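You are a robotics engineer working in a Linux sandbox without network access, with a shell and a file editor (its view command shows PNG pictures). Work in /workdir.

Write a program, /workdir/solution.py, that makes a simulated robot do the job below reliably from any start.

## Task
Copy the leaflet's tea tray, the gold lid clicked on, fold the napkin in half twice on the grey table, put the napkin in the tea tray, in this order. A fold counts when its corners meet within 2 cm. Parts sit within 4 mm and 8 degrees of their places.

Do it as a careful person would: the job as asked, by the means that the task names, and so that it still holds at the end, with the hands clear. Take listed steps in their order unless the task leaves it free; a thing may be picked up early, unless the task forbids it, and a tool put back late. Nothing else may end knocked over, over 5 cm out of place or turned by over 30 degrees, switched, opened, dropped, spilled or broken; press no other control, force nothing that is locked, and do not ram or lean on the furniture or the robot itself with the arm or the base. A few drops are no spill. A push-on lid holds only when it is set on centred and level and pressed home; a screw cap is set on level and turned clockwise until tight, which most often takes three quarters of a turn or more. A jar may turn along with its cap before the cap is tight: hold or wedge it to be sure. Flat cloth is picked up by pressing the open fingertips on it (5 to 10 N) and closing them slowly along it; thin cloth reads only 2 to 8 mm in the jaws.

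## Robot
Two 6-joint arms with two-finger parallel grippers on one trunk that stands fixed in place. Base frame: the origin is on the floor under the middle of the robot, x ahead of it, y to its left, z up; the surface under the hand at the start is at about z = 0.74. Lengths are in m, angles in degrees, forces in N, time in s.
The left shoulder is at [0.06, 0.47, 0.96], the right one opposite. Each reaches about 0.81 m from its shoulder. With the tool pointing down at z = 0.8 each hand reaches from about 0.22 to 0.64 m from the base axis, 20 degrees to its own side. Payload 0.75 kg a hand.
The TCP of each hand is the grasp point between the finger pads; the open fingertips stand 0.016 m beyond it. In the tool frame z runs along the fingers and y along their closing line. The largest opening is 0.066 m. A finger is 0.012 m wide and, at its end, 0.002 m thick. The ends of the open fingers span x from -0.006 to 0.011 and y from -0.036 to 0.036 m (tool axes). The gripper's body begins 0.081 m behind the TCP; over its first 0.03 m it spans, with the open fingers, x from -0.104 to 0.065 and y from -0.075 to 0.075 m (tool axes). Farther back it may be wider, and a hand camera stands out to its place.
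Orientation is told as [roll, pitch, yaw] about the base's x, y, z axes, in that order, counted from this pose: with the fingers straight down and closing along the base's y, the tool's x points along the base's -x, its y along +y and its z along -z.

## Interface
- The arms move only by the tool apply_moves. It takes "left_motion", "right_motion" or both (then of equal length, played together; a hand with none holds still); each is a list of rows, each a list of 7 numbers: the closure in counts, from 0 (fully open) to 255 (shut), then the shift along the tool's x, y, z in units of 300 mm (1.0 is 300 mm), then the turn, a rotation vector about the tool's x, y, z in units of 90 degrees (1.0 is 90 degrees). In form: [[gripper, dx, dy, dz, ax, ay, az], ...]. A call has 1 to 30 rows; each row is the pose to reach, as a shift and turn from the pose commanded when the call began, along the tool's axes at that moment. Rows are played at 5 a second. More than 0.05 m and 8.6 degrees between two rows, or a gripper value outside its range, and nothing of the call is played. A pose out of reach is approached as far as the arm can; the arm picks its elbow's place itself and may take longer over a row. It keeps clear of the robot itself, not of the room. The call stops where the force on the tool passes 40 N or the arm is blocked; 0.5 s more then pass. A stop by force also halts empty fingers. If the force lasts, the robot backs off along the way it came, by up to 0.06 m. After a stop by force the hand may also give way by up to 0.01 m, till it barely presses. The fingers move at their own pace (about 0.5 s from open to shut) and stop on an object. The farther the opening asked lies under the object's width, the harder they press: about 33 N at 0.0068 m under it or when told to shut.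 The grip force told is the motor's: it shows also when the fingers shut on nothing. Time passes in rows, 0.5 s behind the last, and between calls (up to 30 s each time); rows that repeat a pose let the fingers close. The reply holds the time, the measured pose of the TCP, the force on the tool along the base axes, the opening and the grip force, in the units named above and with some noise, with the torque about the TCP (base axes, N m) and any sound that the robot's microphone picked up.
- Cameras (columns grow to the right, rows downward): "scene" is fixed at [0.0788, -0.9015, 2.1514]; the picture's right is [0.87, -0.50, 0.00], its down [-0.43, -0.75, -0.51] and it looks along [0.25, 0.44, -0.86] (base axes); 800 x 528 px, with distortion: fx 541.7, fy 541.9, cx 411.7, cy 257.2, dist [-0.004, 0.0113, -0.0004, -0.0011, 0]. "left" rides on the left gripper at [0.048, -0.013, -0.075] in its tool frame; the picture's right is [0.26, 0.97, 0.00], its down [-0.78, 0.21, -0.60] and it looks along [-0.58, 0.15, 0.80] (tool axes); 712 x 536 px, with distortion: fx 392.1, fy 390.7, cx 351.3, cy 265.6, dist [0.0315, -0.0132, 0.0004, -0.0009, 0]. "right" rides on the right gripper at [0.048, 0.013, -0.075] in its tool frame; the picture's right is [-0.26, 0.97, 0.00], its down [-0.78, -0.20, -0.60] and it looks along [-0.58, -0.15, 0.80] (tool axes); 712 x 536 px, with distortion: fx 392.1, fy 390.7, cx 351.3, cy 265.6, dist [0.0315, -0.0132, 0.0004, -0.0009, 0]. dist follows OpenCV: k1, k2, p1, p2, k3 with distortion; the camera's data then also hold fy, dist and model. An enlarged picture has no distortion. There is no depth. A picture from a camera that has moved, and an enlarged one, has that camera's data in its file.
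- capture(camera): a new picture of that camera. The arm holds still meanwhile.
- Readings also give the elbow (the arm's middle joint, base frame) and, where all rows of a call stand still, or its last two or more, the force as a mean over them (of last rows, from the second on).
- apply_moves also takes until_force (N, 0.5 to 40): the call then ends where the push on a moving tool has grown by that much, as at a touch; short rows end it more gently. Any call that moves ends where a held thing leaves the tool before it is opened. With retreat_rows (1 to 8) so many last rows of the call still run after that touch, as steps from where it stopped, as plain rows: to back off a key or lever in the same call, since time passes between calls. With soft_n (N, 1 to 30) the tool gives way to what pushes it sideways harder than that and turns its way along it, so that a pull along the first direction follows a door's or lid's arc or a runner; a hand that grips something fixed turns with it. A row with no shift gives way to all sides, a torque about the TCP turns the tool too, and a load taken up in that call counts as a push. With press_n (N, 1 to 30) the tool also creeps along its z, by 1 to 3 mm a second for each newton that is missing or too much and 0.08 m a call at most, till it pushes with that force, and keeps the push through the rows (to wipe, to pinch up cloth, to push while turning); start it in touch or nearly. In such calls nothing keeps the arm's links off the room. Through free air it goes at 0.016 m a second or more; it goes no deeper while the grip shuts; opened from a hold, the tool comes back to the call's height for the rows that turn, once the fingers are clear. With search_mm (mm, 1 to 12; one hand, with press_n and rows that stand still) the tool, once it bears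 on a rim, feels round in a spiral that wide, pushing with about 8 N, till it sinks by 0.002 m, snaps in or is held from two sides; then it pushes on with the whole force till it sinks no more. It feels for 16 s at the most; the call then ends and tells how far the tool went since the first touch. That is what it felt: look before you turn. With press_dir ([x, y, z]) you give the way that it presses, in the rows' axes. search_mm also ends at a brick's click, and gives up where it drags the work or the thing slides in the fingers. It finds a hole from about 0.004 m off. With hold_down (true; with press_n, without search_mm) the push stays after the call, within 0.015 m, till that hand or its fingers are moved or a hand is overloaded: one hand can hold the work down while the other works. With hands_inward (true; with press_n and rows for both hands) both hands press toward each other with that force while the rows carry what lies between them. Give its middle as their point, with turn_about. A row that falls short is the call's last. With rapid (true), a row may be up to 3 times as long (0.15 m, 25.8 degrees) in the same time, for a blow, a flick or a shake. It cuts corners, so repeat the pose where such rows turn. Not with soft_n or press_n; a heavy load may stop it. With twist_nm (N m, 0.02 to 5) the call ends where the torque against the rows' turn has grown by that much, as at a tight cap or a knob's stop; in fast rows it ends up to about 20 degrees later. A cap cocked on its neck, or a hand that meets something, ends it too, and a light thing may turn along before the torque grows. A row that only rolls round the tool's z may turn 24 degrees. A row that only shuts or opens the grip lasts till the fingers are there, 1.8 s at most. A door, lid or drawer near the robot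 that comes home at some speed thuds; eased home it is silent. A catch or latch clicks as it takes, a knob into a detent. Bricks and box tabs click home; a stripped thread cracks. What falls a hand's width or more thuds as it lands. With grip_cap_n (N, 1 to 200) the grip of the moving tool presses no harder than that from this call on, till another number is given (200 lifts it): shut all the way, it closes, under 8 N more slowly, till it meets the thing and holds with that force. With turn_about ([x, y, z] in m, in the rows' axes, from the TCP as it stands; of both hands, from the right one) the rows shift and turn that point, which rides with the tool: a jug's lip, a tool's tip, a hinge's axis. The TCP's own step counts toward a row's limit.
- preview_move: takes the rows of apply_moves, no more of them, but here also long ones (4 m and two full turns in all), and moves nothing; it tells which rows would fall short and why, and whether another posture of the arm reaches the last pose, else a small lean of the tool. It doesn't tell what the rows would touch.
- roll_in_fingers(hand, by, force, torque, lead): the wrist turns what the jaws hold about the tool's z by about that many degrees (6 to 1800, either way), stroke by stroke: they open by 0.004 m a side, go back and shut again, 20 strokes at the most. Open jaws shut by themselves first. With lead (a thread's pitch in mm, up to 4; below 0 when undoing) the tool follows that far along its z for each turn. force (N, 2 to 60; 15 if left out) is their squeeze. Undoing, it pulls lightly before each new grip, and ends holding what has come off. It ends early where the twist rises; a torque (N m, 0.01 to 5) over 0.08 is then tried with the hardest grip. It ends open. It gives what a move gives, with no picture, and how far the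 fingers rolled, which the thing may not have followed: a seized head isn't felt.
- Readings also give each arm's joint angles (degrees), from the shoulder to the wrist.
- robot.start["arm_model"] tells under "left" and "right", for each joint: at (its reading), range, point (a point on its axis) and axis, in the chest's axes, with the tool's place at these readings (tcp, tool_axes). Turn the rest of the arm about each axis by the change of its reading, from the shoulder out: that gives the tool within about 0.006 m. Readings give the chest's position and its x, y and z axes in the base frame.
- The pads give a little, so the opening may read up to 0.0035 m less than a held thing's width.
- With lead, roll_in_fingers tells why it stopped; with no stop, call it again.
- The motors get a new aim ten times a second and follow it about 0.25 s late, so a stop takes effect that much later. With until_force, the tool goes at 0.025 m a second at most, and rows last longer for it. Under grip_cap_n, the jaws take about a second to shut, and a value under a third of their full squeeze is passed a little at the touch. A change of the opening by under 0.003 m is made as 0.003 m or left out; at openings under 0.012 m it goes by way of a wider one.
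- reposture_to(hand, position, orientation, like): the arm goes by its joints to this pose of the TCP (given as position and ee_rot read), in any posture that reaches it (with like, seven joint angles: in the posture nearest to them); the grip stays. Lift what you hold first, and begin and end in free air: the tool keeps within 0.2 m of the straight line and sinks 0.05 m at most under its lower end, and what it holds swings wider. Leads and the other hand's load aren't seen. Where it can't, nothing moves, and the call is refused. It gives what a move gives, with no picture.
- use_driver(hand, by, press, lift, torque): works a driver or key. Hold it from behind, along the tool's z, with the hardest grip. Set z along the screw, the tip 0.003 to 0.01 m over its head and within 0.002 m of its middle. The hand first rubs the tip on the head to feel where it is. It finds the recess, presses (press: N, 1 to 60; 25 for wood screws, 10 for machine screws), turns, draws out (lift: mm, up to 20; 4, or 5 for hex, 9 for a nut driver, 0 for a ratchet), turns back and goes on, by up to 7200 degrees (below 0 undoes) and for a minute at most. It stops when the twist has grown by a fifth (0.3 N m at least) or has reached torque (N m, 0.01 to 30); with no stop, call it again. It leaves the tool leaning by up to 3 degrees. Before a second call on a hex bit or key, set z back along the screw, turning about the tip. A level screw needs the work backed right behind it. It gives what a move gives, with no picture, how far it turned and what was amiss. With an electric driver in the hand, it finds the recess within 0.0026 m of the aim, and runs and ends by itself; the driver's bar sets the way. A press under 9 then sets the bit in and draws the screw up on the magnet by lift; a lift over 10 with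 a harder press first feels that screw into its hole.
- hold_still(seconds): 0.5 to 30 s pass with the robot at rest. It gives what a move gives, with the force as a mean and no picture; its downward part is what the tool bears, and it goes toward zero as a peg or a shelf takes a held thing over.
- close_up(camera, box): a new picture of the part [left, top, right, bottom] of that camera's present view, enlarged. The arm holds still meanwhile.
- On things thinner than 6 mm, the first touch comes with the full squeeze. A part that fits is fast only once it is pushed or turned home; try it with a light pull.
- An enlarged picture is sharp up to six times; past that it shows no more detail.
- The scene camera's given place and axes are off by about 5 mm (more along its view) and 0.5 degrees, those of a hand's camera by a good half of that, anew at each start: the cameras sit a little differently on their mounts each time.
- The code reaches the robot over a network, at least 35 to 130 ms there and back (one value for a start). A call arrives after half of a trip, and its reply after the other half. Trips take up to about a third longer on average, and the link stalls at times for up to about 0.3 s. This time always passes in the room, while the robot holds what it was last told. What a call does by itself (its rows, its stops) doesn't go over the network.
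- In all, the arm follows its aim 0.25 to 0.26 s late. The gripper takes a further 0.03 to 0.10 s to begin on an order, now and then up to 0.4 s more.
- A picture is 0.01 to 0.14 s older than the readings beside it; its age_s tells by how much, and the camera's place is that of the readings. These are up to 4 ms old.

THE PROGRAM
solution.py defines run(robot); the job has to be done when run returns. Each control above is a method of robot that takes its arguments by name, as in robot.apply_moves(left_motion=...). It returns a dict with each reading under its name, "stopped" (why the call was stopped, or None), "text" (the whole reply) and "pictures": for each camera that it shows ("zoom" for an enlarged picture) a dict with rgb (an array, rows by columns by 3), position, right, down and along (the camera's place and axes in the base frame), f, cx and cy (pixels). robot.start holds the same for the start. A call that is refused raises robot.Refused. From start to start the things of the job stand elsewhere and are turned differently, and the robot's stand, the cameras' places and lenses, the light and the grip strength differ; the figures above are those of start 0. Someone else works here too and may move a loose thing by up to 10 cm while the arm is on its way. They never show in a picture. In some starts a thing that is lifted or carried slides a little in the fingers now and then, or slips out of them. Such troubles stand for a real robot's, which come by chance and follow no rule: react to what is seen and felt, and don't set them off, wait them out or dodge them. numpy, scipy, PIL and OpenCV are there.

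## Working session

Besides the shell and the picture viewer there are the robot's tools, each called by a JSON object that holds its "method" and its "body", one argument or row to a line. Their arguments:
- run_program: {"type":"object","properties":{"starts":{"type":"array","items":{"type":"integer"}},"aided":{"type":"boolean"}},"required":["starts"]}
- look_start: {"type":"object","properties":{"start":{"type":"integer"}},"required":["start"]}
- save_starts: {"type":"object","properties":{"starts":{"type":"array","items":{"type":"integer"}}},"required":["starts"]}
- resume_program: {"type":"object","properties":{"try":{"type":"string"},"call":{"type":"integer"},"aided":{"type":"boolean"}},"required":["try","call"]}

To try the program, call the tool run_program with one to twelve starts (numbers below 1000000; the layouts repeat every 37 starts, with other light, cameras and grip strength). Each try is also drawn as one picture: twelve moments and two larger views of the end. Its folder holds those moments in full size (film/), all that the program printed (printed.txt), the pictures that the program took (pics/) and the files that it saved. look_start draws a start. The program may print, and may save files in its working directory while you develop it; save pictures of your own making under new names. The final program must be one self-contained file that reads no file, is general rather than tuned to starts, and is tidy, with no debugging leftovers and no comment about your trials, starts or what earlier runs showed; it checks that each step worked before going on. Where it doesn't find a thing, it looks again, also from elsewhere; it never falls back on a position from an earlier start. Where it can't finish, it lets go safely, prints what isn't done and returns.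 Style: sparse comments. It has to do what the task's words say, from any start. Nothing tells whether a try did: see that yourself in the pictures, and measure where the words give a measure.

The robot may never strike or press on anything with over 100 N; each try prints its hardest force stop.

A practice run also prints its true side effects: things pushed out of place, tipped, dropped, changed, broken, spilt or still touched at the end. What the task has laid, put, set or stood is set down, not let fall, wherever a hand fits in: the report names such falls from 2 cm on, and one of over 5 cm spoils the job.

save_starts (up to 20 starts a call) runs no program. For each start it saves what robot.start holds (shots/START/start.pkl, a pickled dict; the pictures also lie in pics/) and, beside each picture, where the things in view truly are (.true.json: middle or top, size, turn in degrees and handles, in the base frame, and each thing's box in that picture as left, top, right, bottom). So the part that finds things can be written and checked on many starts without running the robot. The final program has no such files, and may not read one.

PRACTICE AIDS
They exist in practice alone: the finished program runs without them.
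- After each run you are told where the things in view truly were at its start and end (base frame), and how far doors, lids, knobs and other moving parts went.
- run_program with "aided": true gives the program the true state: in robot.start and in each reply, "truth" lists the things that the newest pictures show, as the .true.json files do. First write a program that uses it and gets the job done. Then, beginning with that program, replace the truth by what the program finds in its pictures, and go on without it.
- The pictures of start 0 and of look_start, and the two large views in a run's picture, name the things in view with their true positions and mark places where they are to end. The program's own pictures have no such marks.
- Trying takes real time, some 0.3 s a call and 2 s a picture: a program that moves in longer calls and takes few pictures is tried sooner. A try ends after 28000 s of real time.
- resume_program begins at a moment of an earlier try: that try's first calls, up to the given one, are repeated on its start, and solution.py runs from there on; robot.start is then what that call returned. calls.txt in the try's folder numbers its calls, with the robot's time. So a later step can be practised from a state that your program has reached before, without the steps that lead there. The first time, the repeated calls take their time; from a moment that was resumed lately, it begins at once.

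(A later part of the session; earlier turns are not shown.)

View /workdir/dev/n094.jpg

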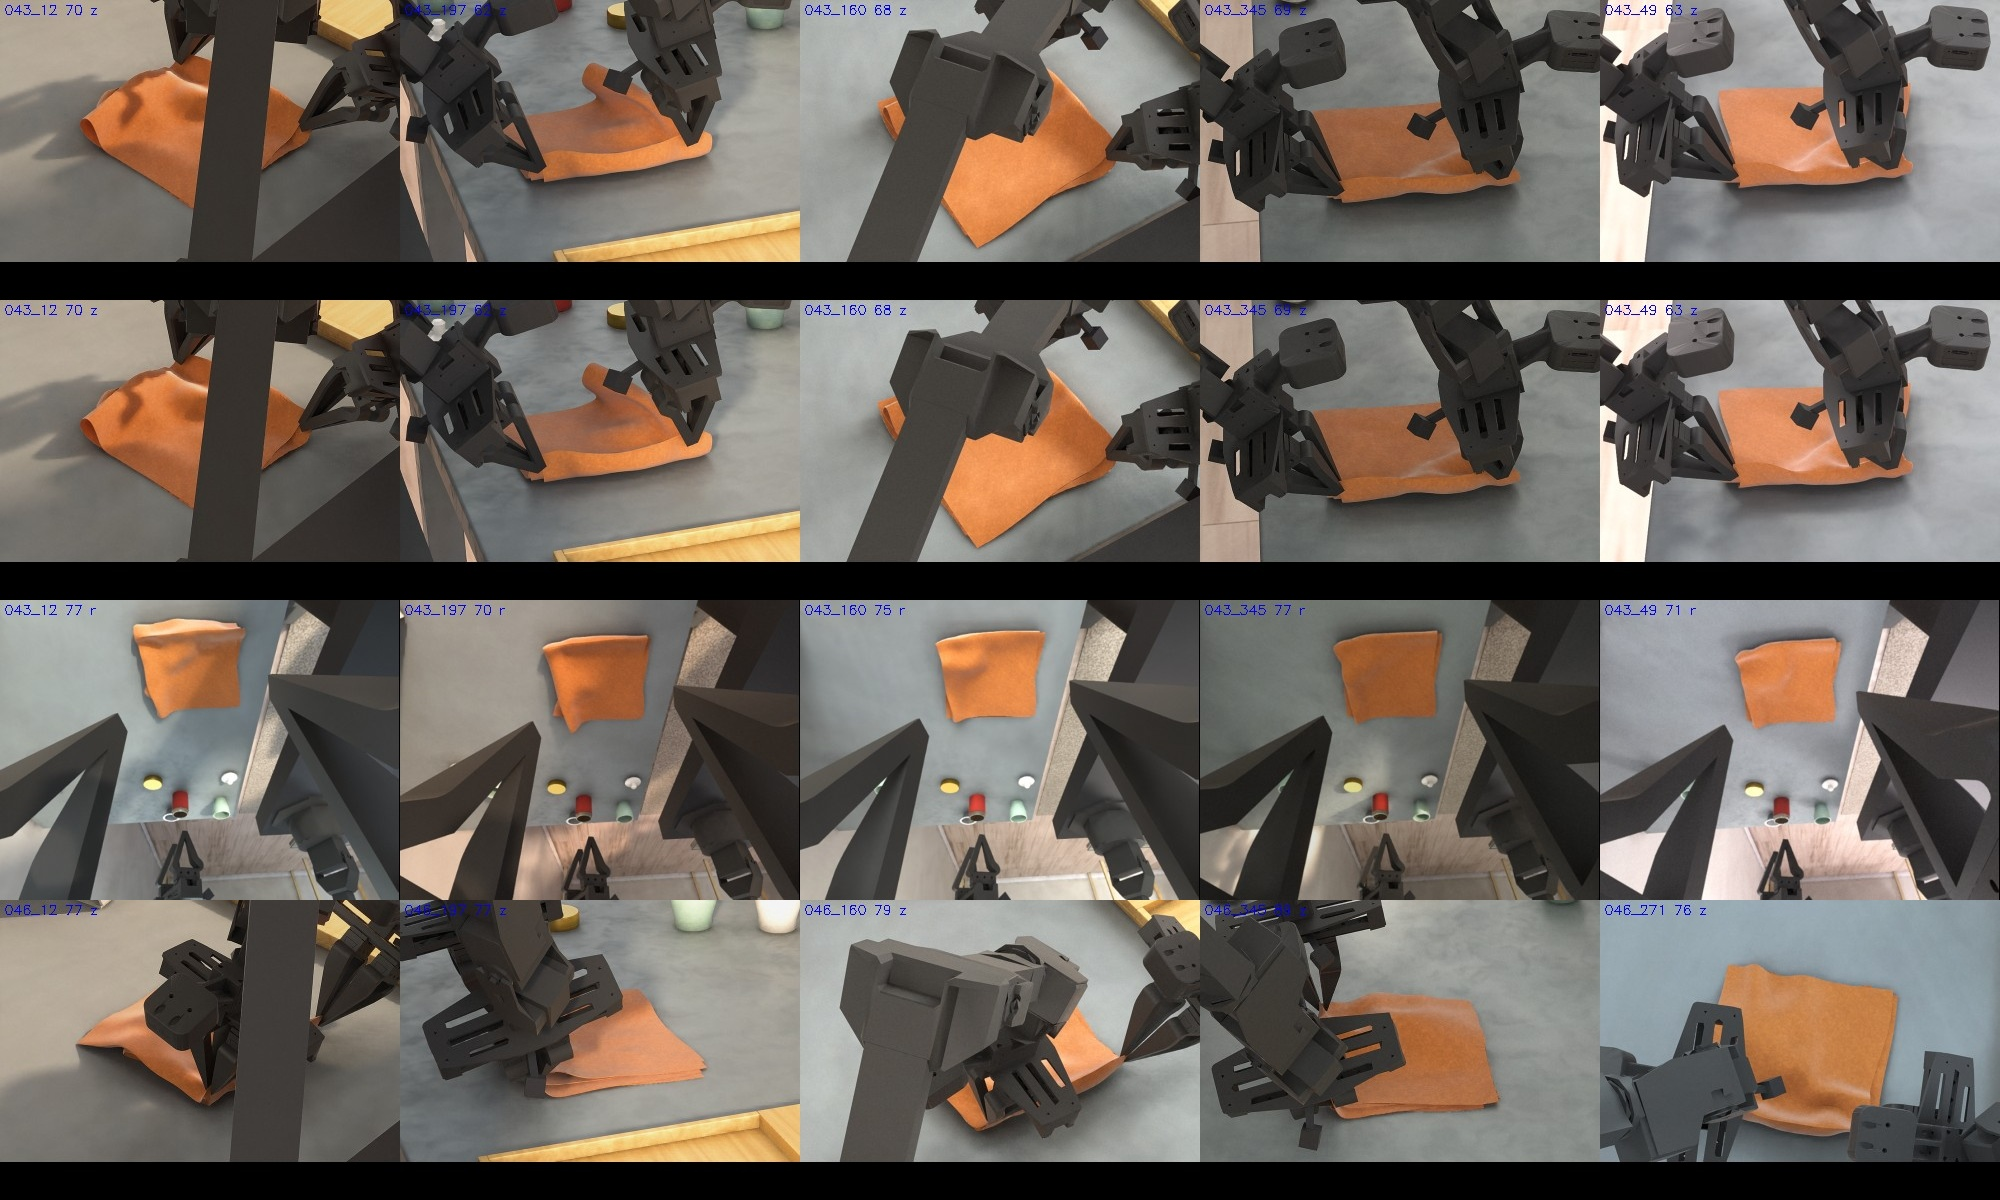

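```bash
cd /workdir; ls; ls dev src; wc -l src/*.py dev/t_m2.py dev/t_j2.py; cat dev/t_m2.py
```

```text
dev
pics
runs
shots
solution.py
src
start0
dev:
base0.py
cl.py
cloth0.py
data.py
e1.py
e10.py
e11.py
e12.py
e13.py
e14.py
e15.py
e2.pkl
e2.py
e20.py
e21.py
e22.py
e23.py
e24.py
e25.py
e26.py
e27.py
e28.py
e3.py
e30.py
e31.py
e4.pkl
e4.py
e5.py
e6.pkl
e6.py
e7.py
e8.py
e9.pkl
e9.py
fg.py
fg2.py
fg3.py
fit0.pkl
fit0.py
fr.py
fr2.py
fr3.py
g.sh
kin.py
lab.py
leaf.py
m.jpg
m1.jpg
m1.py
m2.jpg
m2.py
m3.jpg
m3.py
m4.py
mk.sh
mock.py
mont.py
n001.jpg
n002.jpg
n003.jpg
n004.jpg
n005.jpg
n006.jpg
n007.jpg
n008.jpg
n009.jpg
n010.jpg
n011.jpg
n012.jpg
n013.jpg
n014.jpg
n015.jpg
n016.jpg
n017.jpg
n018.jpg
n019.jpg
n020.jpg
n021.jpg
n022.jpg
n023.jpg
n024.jpg
n025.jpg
n026.jpg
n027.jpg
n028.jpg
n029.jpg
n030.jpg
n031.jpg
n032.jpg
n033.jpg
n034.jpg
n035.jpg
n036.jpg
n037.jpg
n038.jpg
n039.jpg
n040.jpg
n041.jpg
n042.jpg
n043.jpg
n044.jpg
n045.jpg
n046.jpg
n047.jpg
n048.jpg
n049.jpg
n050.jpg
n051.jpg
n052.jpg
n053.jpg
n054.jpg
n055.jpg
n056.jpg
n057.jpg
n058.jpg
n059.jpg
n060.jpg
n061.jpg
n062.jpg
n063.jpg
n064.jpg
n065.jpg
n066.jpg
n067.jpg
n068.jpg
n069.jpg
n070.jpg
n071.jpg
n072.jpg
n073.jpg
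n074.jpg
n075.jpg
n076.jpg
n077.jpg
n078.jpg
n079.jpg
n080.jpg
n081.jpg
n082.jpg
n083.jpg
n084.jpg
n085.jpg
n086.jpg
n087.jpg
n088.jpg
n089.jpg
n090.jpg
n091.jpg
n092.jpg
n093.jpg
n094.jpg
old
ov0.jpg
ov1.jpg
ov2.jpg
ov3.jpg
ov4.jpg
ov5.jpg
ov6.jpg
overview.py
overview.txt
pk.py
prof.py
pt.py
q.py
rec.py
stats.py
t_a2.py
t_b2.py
t_c2.py
t_cl.py
t_ctl.py
t_d2.py
t_data.py
t_e.py
t_e2.py
t_f2.py
t_fold.py
t_g2.py
t_h2.py
t_i2.py
t_j2.py
t_k2.py
t_l2.py
t_m.py
t_m1.py
t_m2.py
t_mid.py
t_n.py
t_p.py
t_pinch.py
t_q.py
t_r.py
t_s.py
t_t.py
t_tray.py
t_u.py
t_v.py
t_w.py
t_x.py
t_y.py
t_z.py
tx.py
util.py
v0.py
zs.py

src:
a_kin.py
b_see.py
c_arm.py
d_job.py
e_cloth.py
   111 src/a_kin.py
   381 src/b_see.py
   244 src/c_arm.py
   409 src/d_job.py
   355 src/e_cloth.py
   209 dev/t_m2.py
   203 dev/t_j2.py
  1912 total
V={}
class N5(Napkin):
    def fold_once(self, poses, crease, y):
        half = norm(self.left.tips() - self.right.tips()) / 2 + 0.0015
        self.lift(self.arms, 0.02)
        glide([{arm: arm.tilted(at(arm.tips(), TABLE_Z + 0.187), poses[arm][1], X) for arm in self.arms}], 0.012)

        def pose(ahead, height, tilt=0.0):
            up = {arm: max(V['tilt1'] * arm.outward, 0) * min(height / 0.15, 1) for arm in self.arms}
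            return {arm: arm.tilted(np.array([crease - 0.215 + ahead, y + arm.outward * half, self.floor[arm] + height + up[arm]]),
                                    about_y(np.radians(tilt)) @ hand_axes(-90 * arm.outward, 14), -X) for arm in self.arms}

        way = np.array([(0, 0.165), (0.085, 0.151), (0.125, 0.122), (0.17, 0.072), (0.215, 0.014)])
        glide([pose(0, 0.185), pose(*way[0])], 0.012)
        run = np.r_[0, np.cumsum(norm(np.diff(way, axis=0)))]
        marks = np.r_[np.linspace(0, run[-1] - 0.012, 1 + int(np.ceil((run[-1] - 0.012) / 0.04)))[1:], run[-1] - 0.003, run[-1]]
        stops = [pose(np.interp(s, run, way[:, 0]), np.interp(s, run, way[:, 1]), 8 * max(2 * s / run[-1] - 1, 0)) for s in marks]
        send({arm: arm.aims_for([arm.drawn_in(tips - axes @ PINCH, axes) for tips, axes in (stop[arm] for stop in stops)]) for arm in self.arms}, rapid=True)
        send({arm: [arm.aim] for arm in self.arms}, [0.018])
        glide([pose(0.239, 0.018, 8), pose(0.243, 0.04)], 0.008)
        for arm in self.arms:
            arm.open_to(FULL_OPENING)
            arm.resync()

    def together(self, tips, axes, wish=0):
        for angle in sorted(range(-60, 61), key=lambda a: abs(a - wish)):
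            poses = {arm: (tips[arm], turn(np.radians([angle, 0, 0])) @ axes[arm]) for arm in self.arms}
            if all(arm.reaches(p - a @ PINCH, a, 0.004) for arm, (p, a) in poses.items()):
                self.tilt = angle
                return poses
        raise Trouble('no tilt')

    def strip(self, mid):
        o = self.look_at(self.right, mid + box_corners((-.086, -.172), (.086, -.02)), 30, Outline(self.bench.tray)); self.bench.park(self.right)
        self.look_at(self.left, mid + box_corners((-.086, -.02), (.086, .172)), 0, o)
        c = o.corners(); along = unit(c[2] + c[3] - c[0] - c[1]); across = turned(along, -90)
        rel = o.rim - c.mean(0); a, b = rel @ across, rel @ along
        def middle(side):
            edge = np.median(a[(abs(b) < 0.03) & (a * side > 0)])
            ends = b[abs(a - edge + side * 0.028) < 0.008]
            LOG('  length', side, round(np.ptp(ends) * 1000))
            return c.mean(0) + edge * across + (ends.max() + ends.min()) / 2 * along
        near, far = middle(-1), middle(1)
        LOG('  bulge', round(((c[0] + c[3]) / 2 - near) @ across * 1000, 1), 'crease', round(((c[1] + c[2]) / 2 - far) @ across * 1000, 1), 'width', round((far - near) @ across * 1000), 'skew', round((far - near) @ along * 1000, 1))
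        return c, near, far, along, across

    def inch(self, kind, a, b, closing, force, k):
        arm = self.right
        along = unit(k[0] + k[3] - k[1] - k[2]); across = turned(along, -90); corner = (k[1] + k[2]) / 2
        if kind == 'b':
            point = corner + a * across + b * along
            axes = hand_axes(heading_of(across), 12)
        else:
            point = corner + (0.172 - a) * across + b * along
            axes = hand_axes(heading_of(along), 14)
        poses = {arm: (point, axes)}
        self.approach(poses, 0.05, 0.035)
        glide([self.above(poses, 0.009), self.above(poses, 0.002)], 0.008)
        press({arm: force})
        self.work_jaws({arm: force}, 0.05 - closing)
        GAPS_LOOK('  inch closed'); LOG('  open', arm.read('opening'))
        self.lift([arm], 0.04)
        GAPS_LOOK('INCH %s %d %d %d %d' % (kind, a * 1000, b * 1000, closing * 1000, force))

    def insets(self, arm):
        view = arm.look()
        place, axes = view.tool
        corners = [place + axes @ [0.0086, side * (view.opening / 2 + 0.001), 0.015] for side in (-1, 1)]
        return [edge_beyond(view, corner[:2], unit(axes[:2, 0]), corner[2], 0.007) for corner in corners]

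    def fold_again(self, c, near, far, along, across):
        L, R = self.left, self.right
        hd = heading_of(across)
        poses = {L: (far - V['li'] * across + V['dl'] * along, hand_axes(hd, 6)), R: (near + (V['in'] + 0.0022) * across + V['dr'] * along, hand_axes(hd + 2, 40))}
        self.approach(poses, 0.053, 0.025)
        d = edge_beyond(R.look(), near, -across, self.floor[R], 0.02); LOG('  edge seen', d and round(d * 1000, 1))
        poses[R] = poses[R][0] - (d or 0) * across, poses[R][1]
        forces = {R: 7, L: 9}
        self.touch_down(poses, forces)
        LOG('  inset', ' '.join(str(e and round(float(e) * 1000, 1)) for e in self.insets(R)))
        LOG('  pressed', [((a.tips()[:2] - poses[a][0]) * 1000).round(1).tolist() for a in self.arms])
        self.work_jaws(forces, 0)
        R.look(); GAPS('2 pinched'); LOG('  open', [arm.read('opening') for arm in self.arms], [((a.tips()[:2] - poses[a][0]) * 1000).round(1).tolist() for a in self.arms])
        half = norm(L.tips() - R.tips()) / 2 + V['t2']; mid = np.array([R.tips()[0] + half, (L.tips() + R.tips())[1] / 2])
        self.lift(self.arms, 0.02)

        def pose(centre, height, angle=90, share=0.0):
            u, poses = at(turned(X, angle), 0), {}
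            for arm, lean, tilt in ((L, 6, V['lt']), (R, 40, V['rt'])):
                tips = at(centre, self.floor[arm] + height) + arm.outward * half * u
                poses[arm] = arm.tilted(tips, turn(-np.radians(share * tilt) * u) @ hand_axes(angle, lean), turned(X, angle - 90))
            self.tilt = [round(np.degrees(np.arcsin(poses[arm][1][2, 1]))) for arm in self.arms]
            return poses
        glide([pose(mid, 0.045, hd)], 0.012)
        R.look(); GAPS('2 raised'); LOG('  open', [arm.read('opening') for arm in self.arms])
        glide([pose(mid + [0, 0.01], 0.12, hd), pose(mid + [0, 0.02], 0.19, hd)], 0.012)
        R.look(); GAPS('2 hang0'); LOG('  open', [arm.read('opening') for arm in self.arms], self.tilt)
        end, h = np.array([V['end'], V['yc']]), V['h']
        start = end + 0.215 * X
        over = np.array([0.45, V['yc']])
        glide([pose(mid + [0, 0.02] + s * (over - mid - [0, 0.02]), 0.195, hd + s * (90 - hd)) for s in np.arange(1, 10) / 9], 0.012)
        way = np.array([(0, 0.166), (0.075, 0.152), (0.115, 0.125), (0.16, 0.075), (0.215, h)])
        glide([pose(start, 0.19, 90, 1), pose(start, 0.166, 90, 1)], 0.012); t0 = self.tilt
        for arm in self.arms:
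            arm.resync()
        ZOOM(at(start, .85), .12); GAPS('2 hang1')
        run = np.r_[0, np.cumsum(norm(np.diff(way, axis=0)))]
        marks = np.r_[np.linspace(0, run[-1] - 0.012, 1 + int(np.ceil((run[-1] - 0.012) / 0.045)))[1:], run[-1] - 0.003, run[-1]]
        stops = [pose(start - X * np.interp(s, run, way[:, 0]), np.interp(s, run, way[:, 1]), 90, 1) for s in marks]
        send({arm: arm.aims_for([arm.drawn_in(tips - ax @ PINCH, ax) for tips, ax in (stop[arm] for stop in stops)]) for arm in self.arms}, rapid=True)
        ZOOM(at(end + 0.08 * X, .75), .12); GAPS('2 laid'); LOG('  tilts', t0, self.tilt)
        glide([pose(end + 0.004 * X, 0.009, 90, 1)], 0.004)
        self.base = (L.tips() + R.tips())[:2] / 2
        send({arm: [arm.aim] for arm in self.arms}, [0.024])
        glide([{arm: (arm.tips() - 0.04 * unit(arm.pose()[1][:, 2] * [1, 0, 1]), arm.pose()[1]) for arm in self.arms}], 0.008)
        for arm in self.arms:
            arm.open_to(FULL_OPENING)
            arm.resync()
        glide([{arm: (arm.tips() + [0, 0.05 * arm.outward, 0.07], arm.pose()[1]) for arm in self.arms}], 0.025)
        for arm in self.arms:
            self.bench.park(arm)
        return end + 0.065 * X

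    @staticmethod
    def work_jaws(forces, opening, still=(0, 0), pace=0.0052, extra=0.002):
        for _ in range(5):
            start = max(arm.read("opening") for arm in forces)
            end = max(opening, 0.014)
            widths = np.r_[np.linspace(start, end, 2 + int(abs(start - end) / pace)) if abs(start - end) > 0.004 else [], opening]
            shifts = (start - np.r_[widths[1:], opening]) / 2 + extra * np.sign(start - opening)
            poses = {arm: forward(arm.side, arm.aim) for arm in forces}
            plans = {arm: [inverse(arm.side, place + shift * at(still, 0), axes) for shift in shifts] for arm, (place, axes) in poses.items()}
            stopped = send(plans, widths)["stopped"]
            if not stopped or "reach" in stopped:
                break
            for arm in forces:
                arm.open_to(min(other.read("opening") for other in forces))
            press(forces)
        for arm in forces:
            arm.open_to(opening)

    def put_in_tray(self, outline):
        arm, tray, corners = self.right, self.bench.tray, outline.corners()
        opening = V['stand'] + 0.038
        point = np.array([self.base[0] + V['stand'] - opening / 2, (corners[0, 1] + corners[3, 1]) / 2])
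        LOG('  crease from base', ((corners[[0, 3]] - self.base) * 1000).round().tolist())

        def held(tips, angle, roll):
            for lean in range(int(angle / 5), 40, 2):
                axes = turn(np.radians(roll) * at(turned(X, -angle), 0)) @ hand_axes(-angle, -lean)
                if arm.reaches(tips - axes @ PINCH, axes, 0.005) and arm.span(tips + 0.04 * UP - axes @ PINCH, axes) < REACH - 0.005:
                    break
            self.lean = lean
            return {arm: arm.tilted(tips, axes, turned(Y, -angle))}
        poses = {arm: (point, held(at(point, CLOTH_Z), 90, 2)[arm][1])}; LOG('  lean', self.lean)
        self.bench.travel(arm, (at(point - 0.08 * Y, 0.85), hand_axes(0)))
        self.approach(poses, opening, 0.045)
        arm.look()
        self.touch_down({arm: poses[arm]}, {arm: V['F']})
        arm.look(); inner = arm.tips()[:2] + X * arm.read('opening') / 2
        self.work_jaws({arm: V['F']}, 0, X, extra=V['extra'])
        LOG('PINCH 3', arm.read('opening'), 'inner moved', ((arm.tips()[:2] + X * arm.read('opening') / 2 - inner) * 1000).round(1)); arm.look(); GAPS('3 pinched')
        self.lift([arm], 0.02)
        basin = tray.place + tray.axes @ at(BASIN.mean(0), 0)
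        self.lift([arm], V['H'] - 0.002, -0.01 * X)
        ZOOM(at(point, .75), .14); GAPS('3 lifted'); LOG('  open', arm.read('opening'))
        start, end = arm.tips(), basin + [-0.008, -0.085, 0]
        stops = []
        for s in np.arange(0.02, start[1] - end[1] - 0.04, 0.02):
            angle = 2 * np.degrees(np.arctan(np.exp(-s / V['ell'])))
            stops.append(held(np.array([start[0] - 0.02 * np.sin(min(s / 0.2, 1) * np.pi) + (end[0] - start[0]) * min(s / 0.25, 1), start[1] - s, basin[2] + V['H']]), angle, 5))
        glide(stops[:9], 0.011)
        ZOOM(at(arm.tips(), .75), .16); GAPS('3 turned')
        glide(stops[9:] + [held(end + [0, 0, 0.02], 0, 15)], 0.011)
        arm.look(); GAPS('3 laid')
        arm.set_opening(0.018)
        glide([held(end + [0, -0.025, 0.03], 0, 15), held(end + [0, -0.035, 0.08], 0, 15)], 0.008)
        arm.open_to(FULL_OPENING)
        self.bench.travel(arm, self.bench.view_pose(arm, at(end + [0, 0.07, 0], 0.75), 0.24, -20)); arm.resync()
        arm.look(); GAPS('IN TRAY'); LOG('SPREAD END', SPREAD())

def main(robot):
    global GAPS_LOOK,GAPS,NAP,ZOOM,SPREAD,OWN
    def OWN(): return own(robot)
    def GAPS(tag): gaps(robot,tag)
    def GAPS_LOOK(tag): robot.bench.right.look(); gaps(robot,tag)
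    def NAP(): nap(robot,'  ')
    def ZOOM(p,h): zoom_at(robot,p,h)
    def SPREAD(): return spread(robot)
    k=variant(robot)
    row=[('b',30,38,14,6),('b',30,38,22,6),('b',60,38,14,6),('b',60,38,22,6),('b',30,38,18,3),('b',45,55,18,10),('a',40,35,14,6),('a',40,35,22,6),('a',25,35,14,6),('a',25,35,22,6),('a',40,70,18,6),('a',55,35,18,6)][k]
    V.update(li=.016,dl=.002,dr=.001,F=9,H=.033,tilt1=0,end=.36,yc=.065,h=.016,lt=10,rt=16,t2=-.001,stand=.024,ell=.075,extra=.003); V['in']=.011; LOG('VARIANT',row)
    b=prepare(robot); N=N5(b); R,L=b.right,b.left
    c=N.survey([(.45,.1),(.45,-.1)]).corners() if own(robot) is None else own(robot)[[1,2,3,0],:2]
    N.fold_once(N.pinch_midline(c),.445,.05); N.lift(N.arms,.05); mid=np.array([.385,.05])
    glide([{L:(L.tips()+[0,.05,.05],L.pose()[1])}],.025); b.park(L); GAPS_LOOK('STRIP')
    for r in (row,('a',40,35,18,6) if row[0]=='b' else ('b',40,38,18,6),row):
        kk=own(robot)
        if kk is None: kk=np.c_[[[.3,.22],[.3,-.12],[.3,-.12],[.3,.22]],[0]*4]
        elif (kk[0]+kk[1]-kk[2]-kk[3])[1]/2<.0025: break
        N.inch(r[0],r[1]/1000,r[2]/1000,r[3]/1000,r[4],kk[:,:2])
    R.open_to(FULL_OPENING)
    if hasattr(robot,'nap') and isinstance(robot.nap,np.ndarray): rect(mid,.086,.1715)
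    st=N.strip(mid); GAPS('FOLD 1')
    mid=N.fold_again(*st)
    if hasattr(robot,'nap') and isinstance(robot.nap,np.ndarray): rect(mid,.086,.086)
    o=N.look_at(R,mid+box_corners((-.1,-.1),(.1,.1)),60,Outline(b.tray)); GAPS('FOLD 2'); LOG('SPREAD',spread(robot))
    ZOOM(at(mid,.75),.12)
    N.put_in_tray(o)
```

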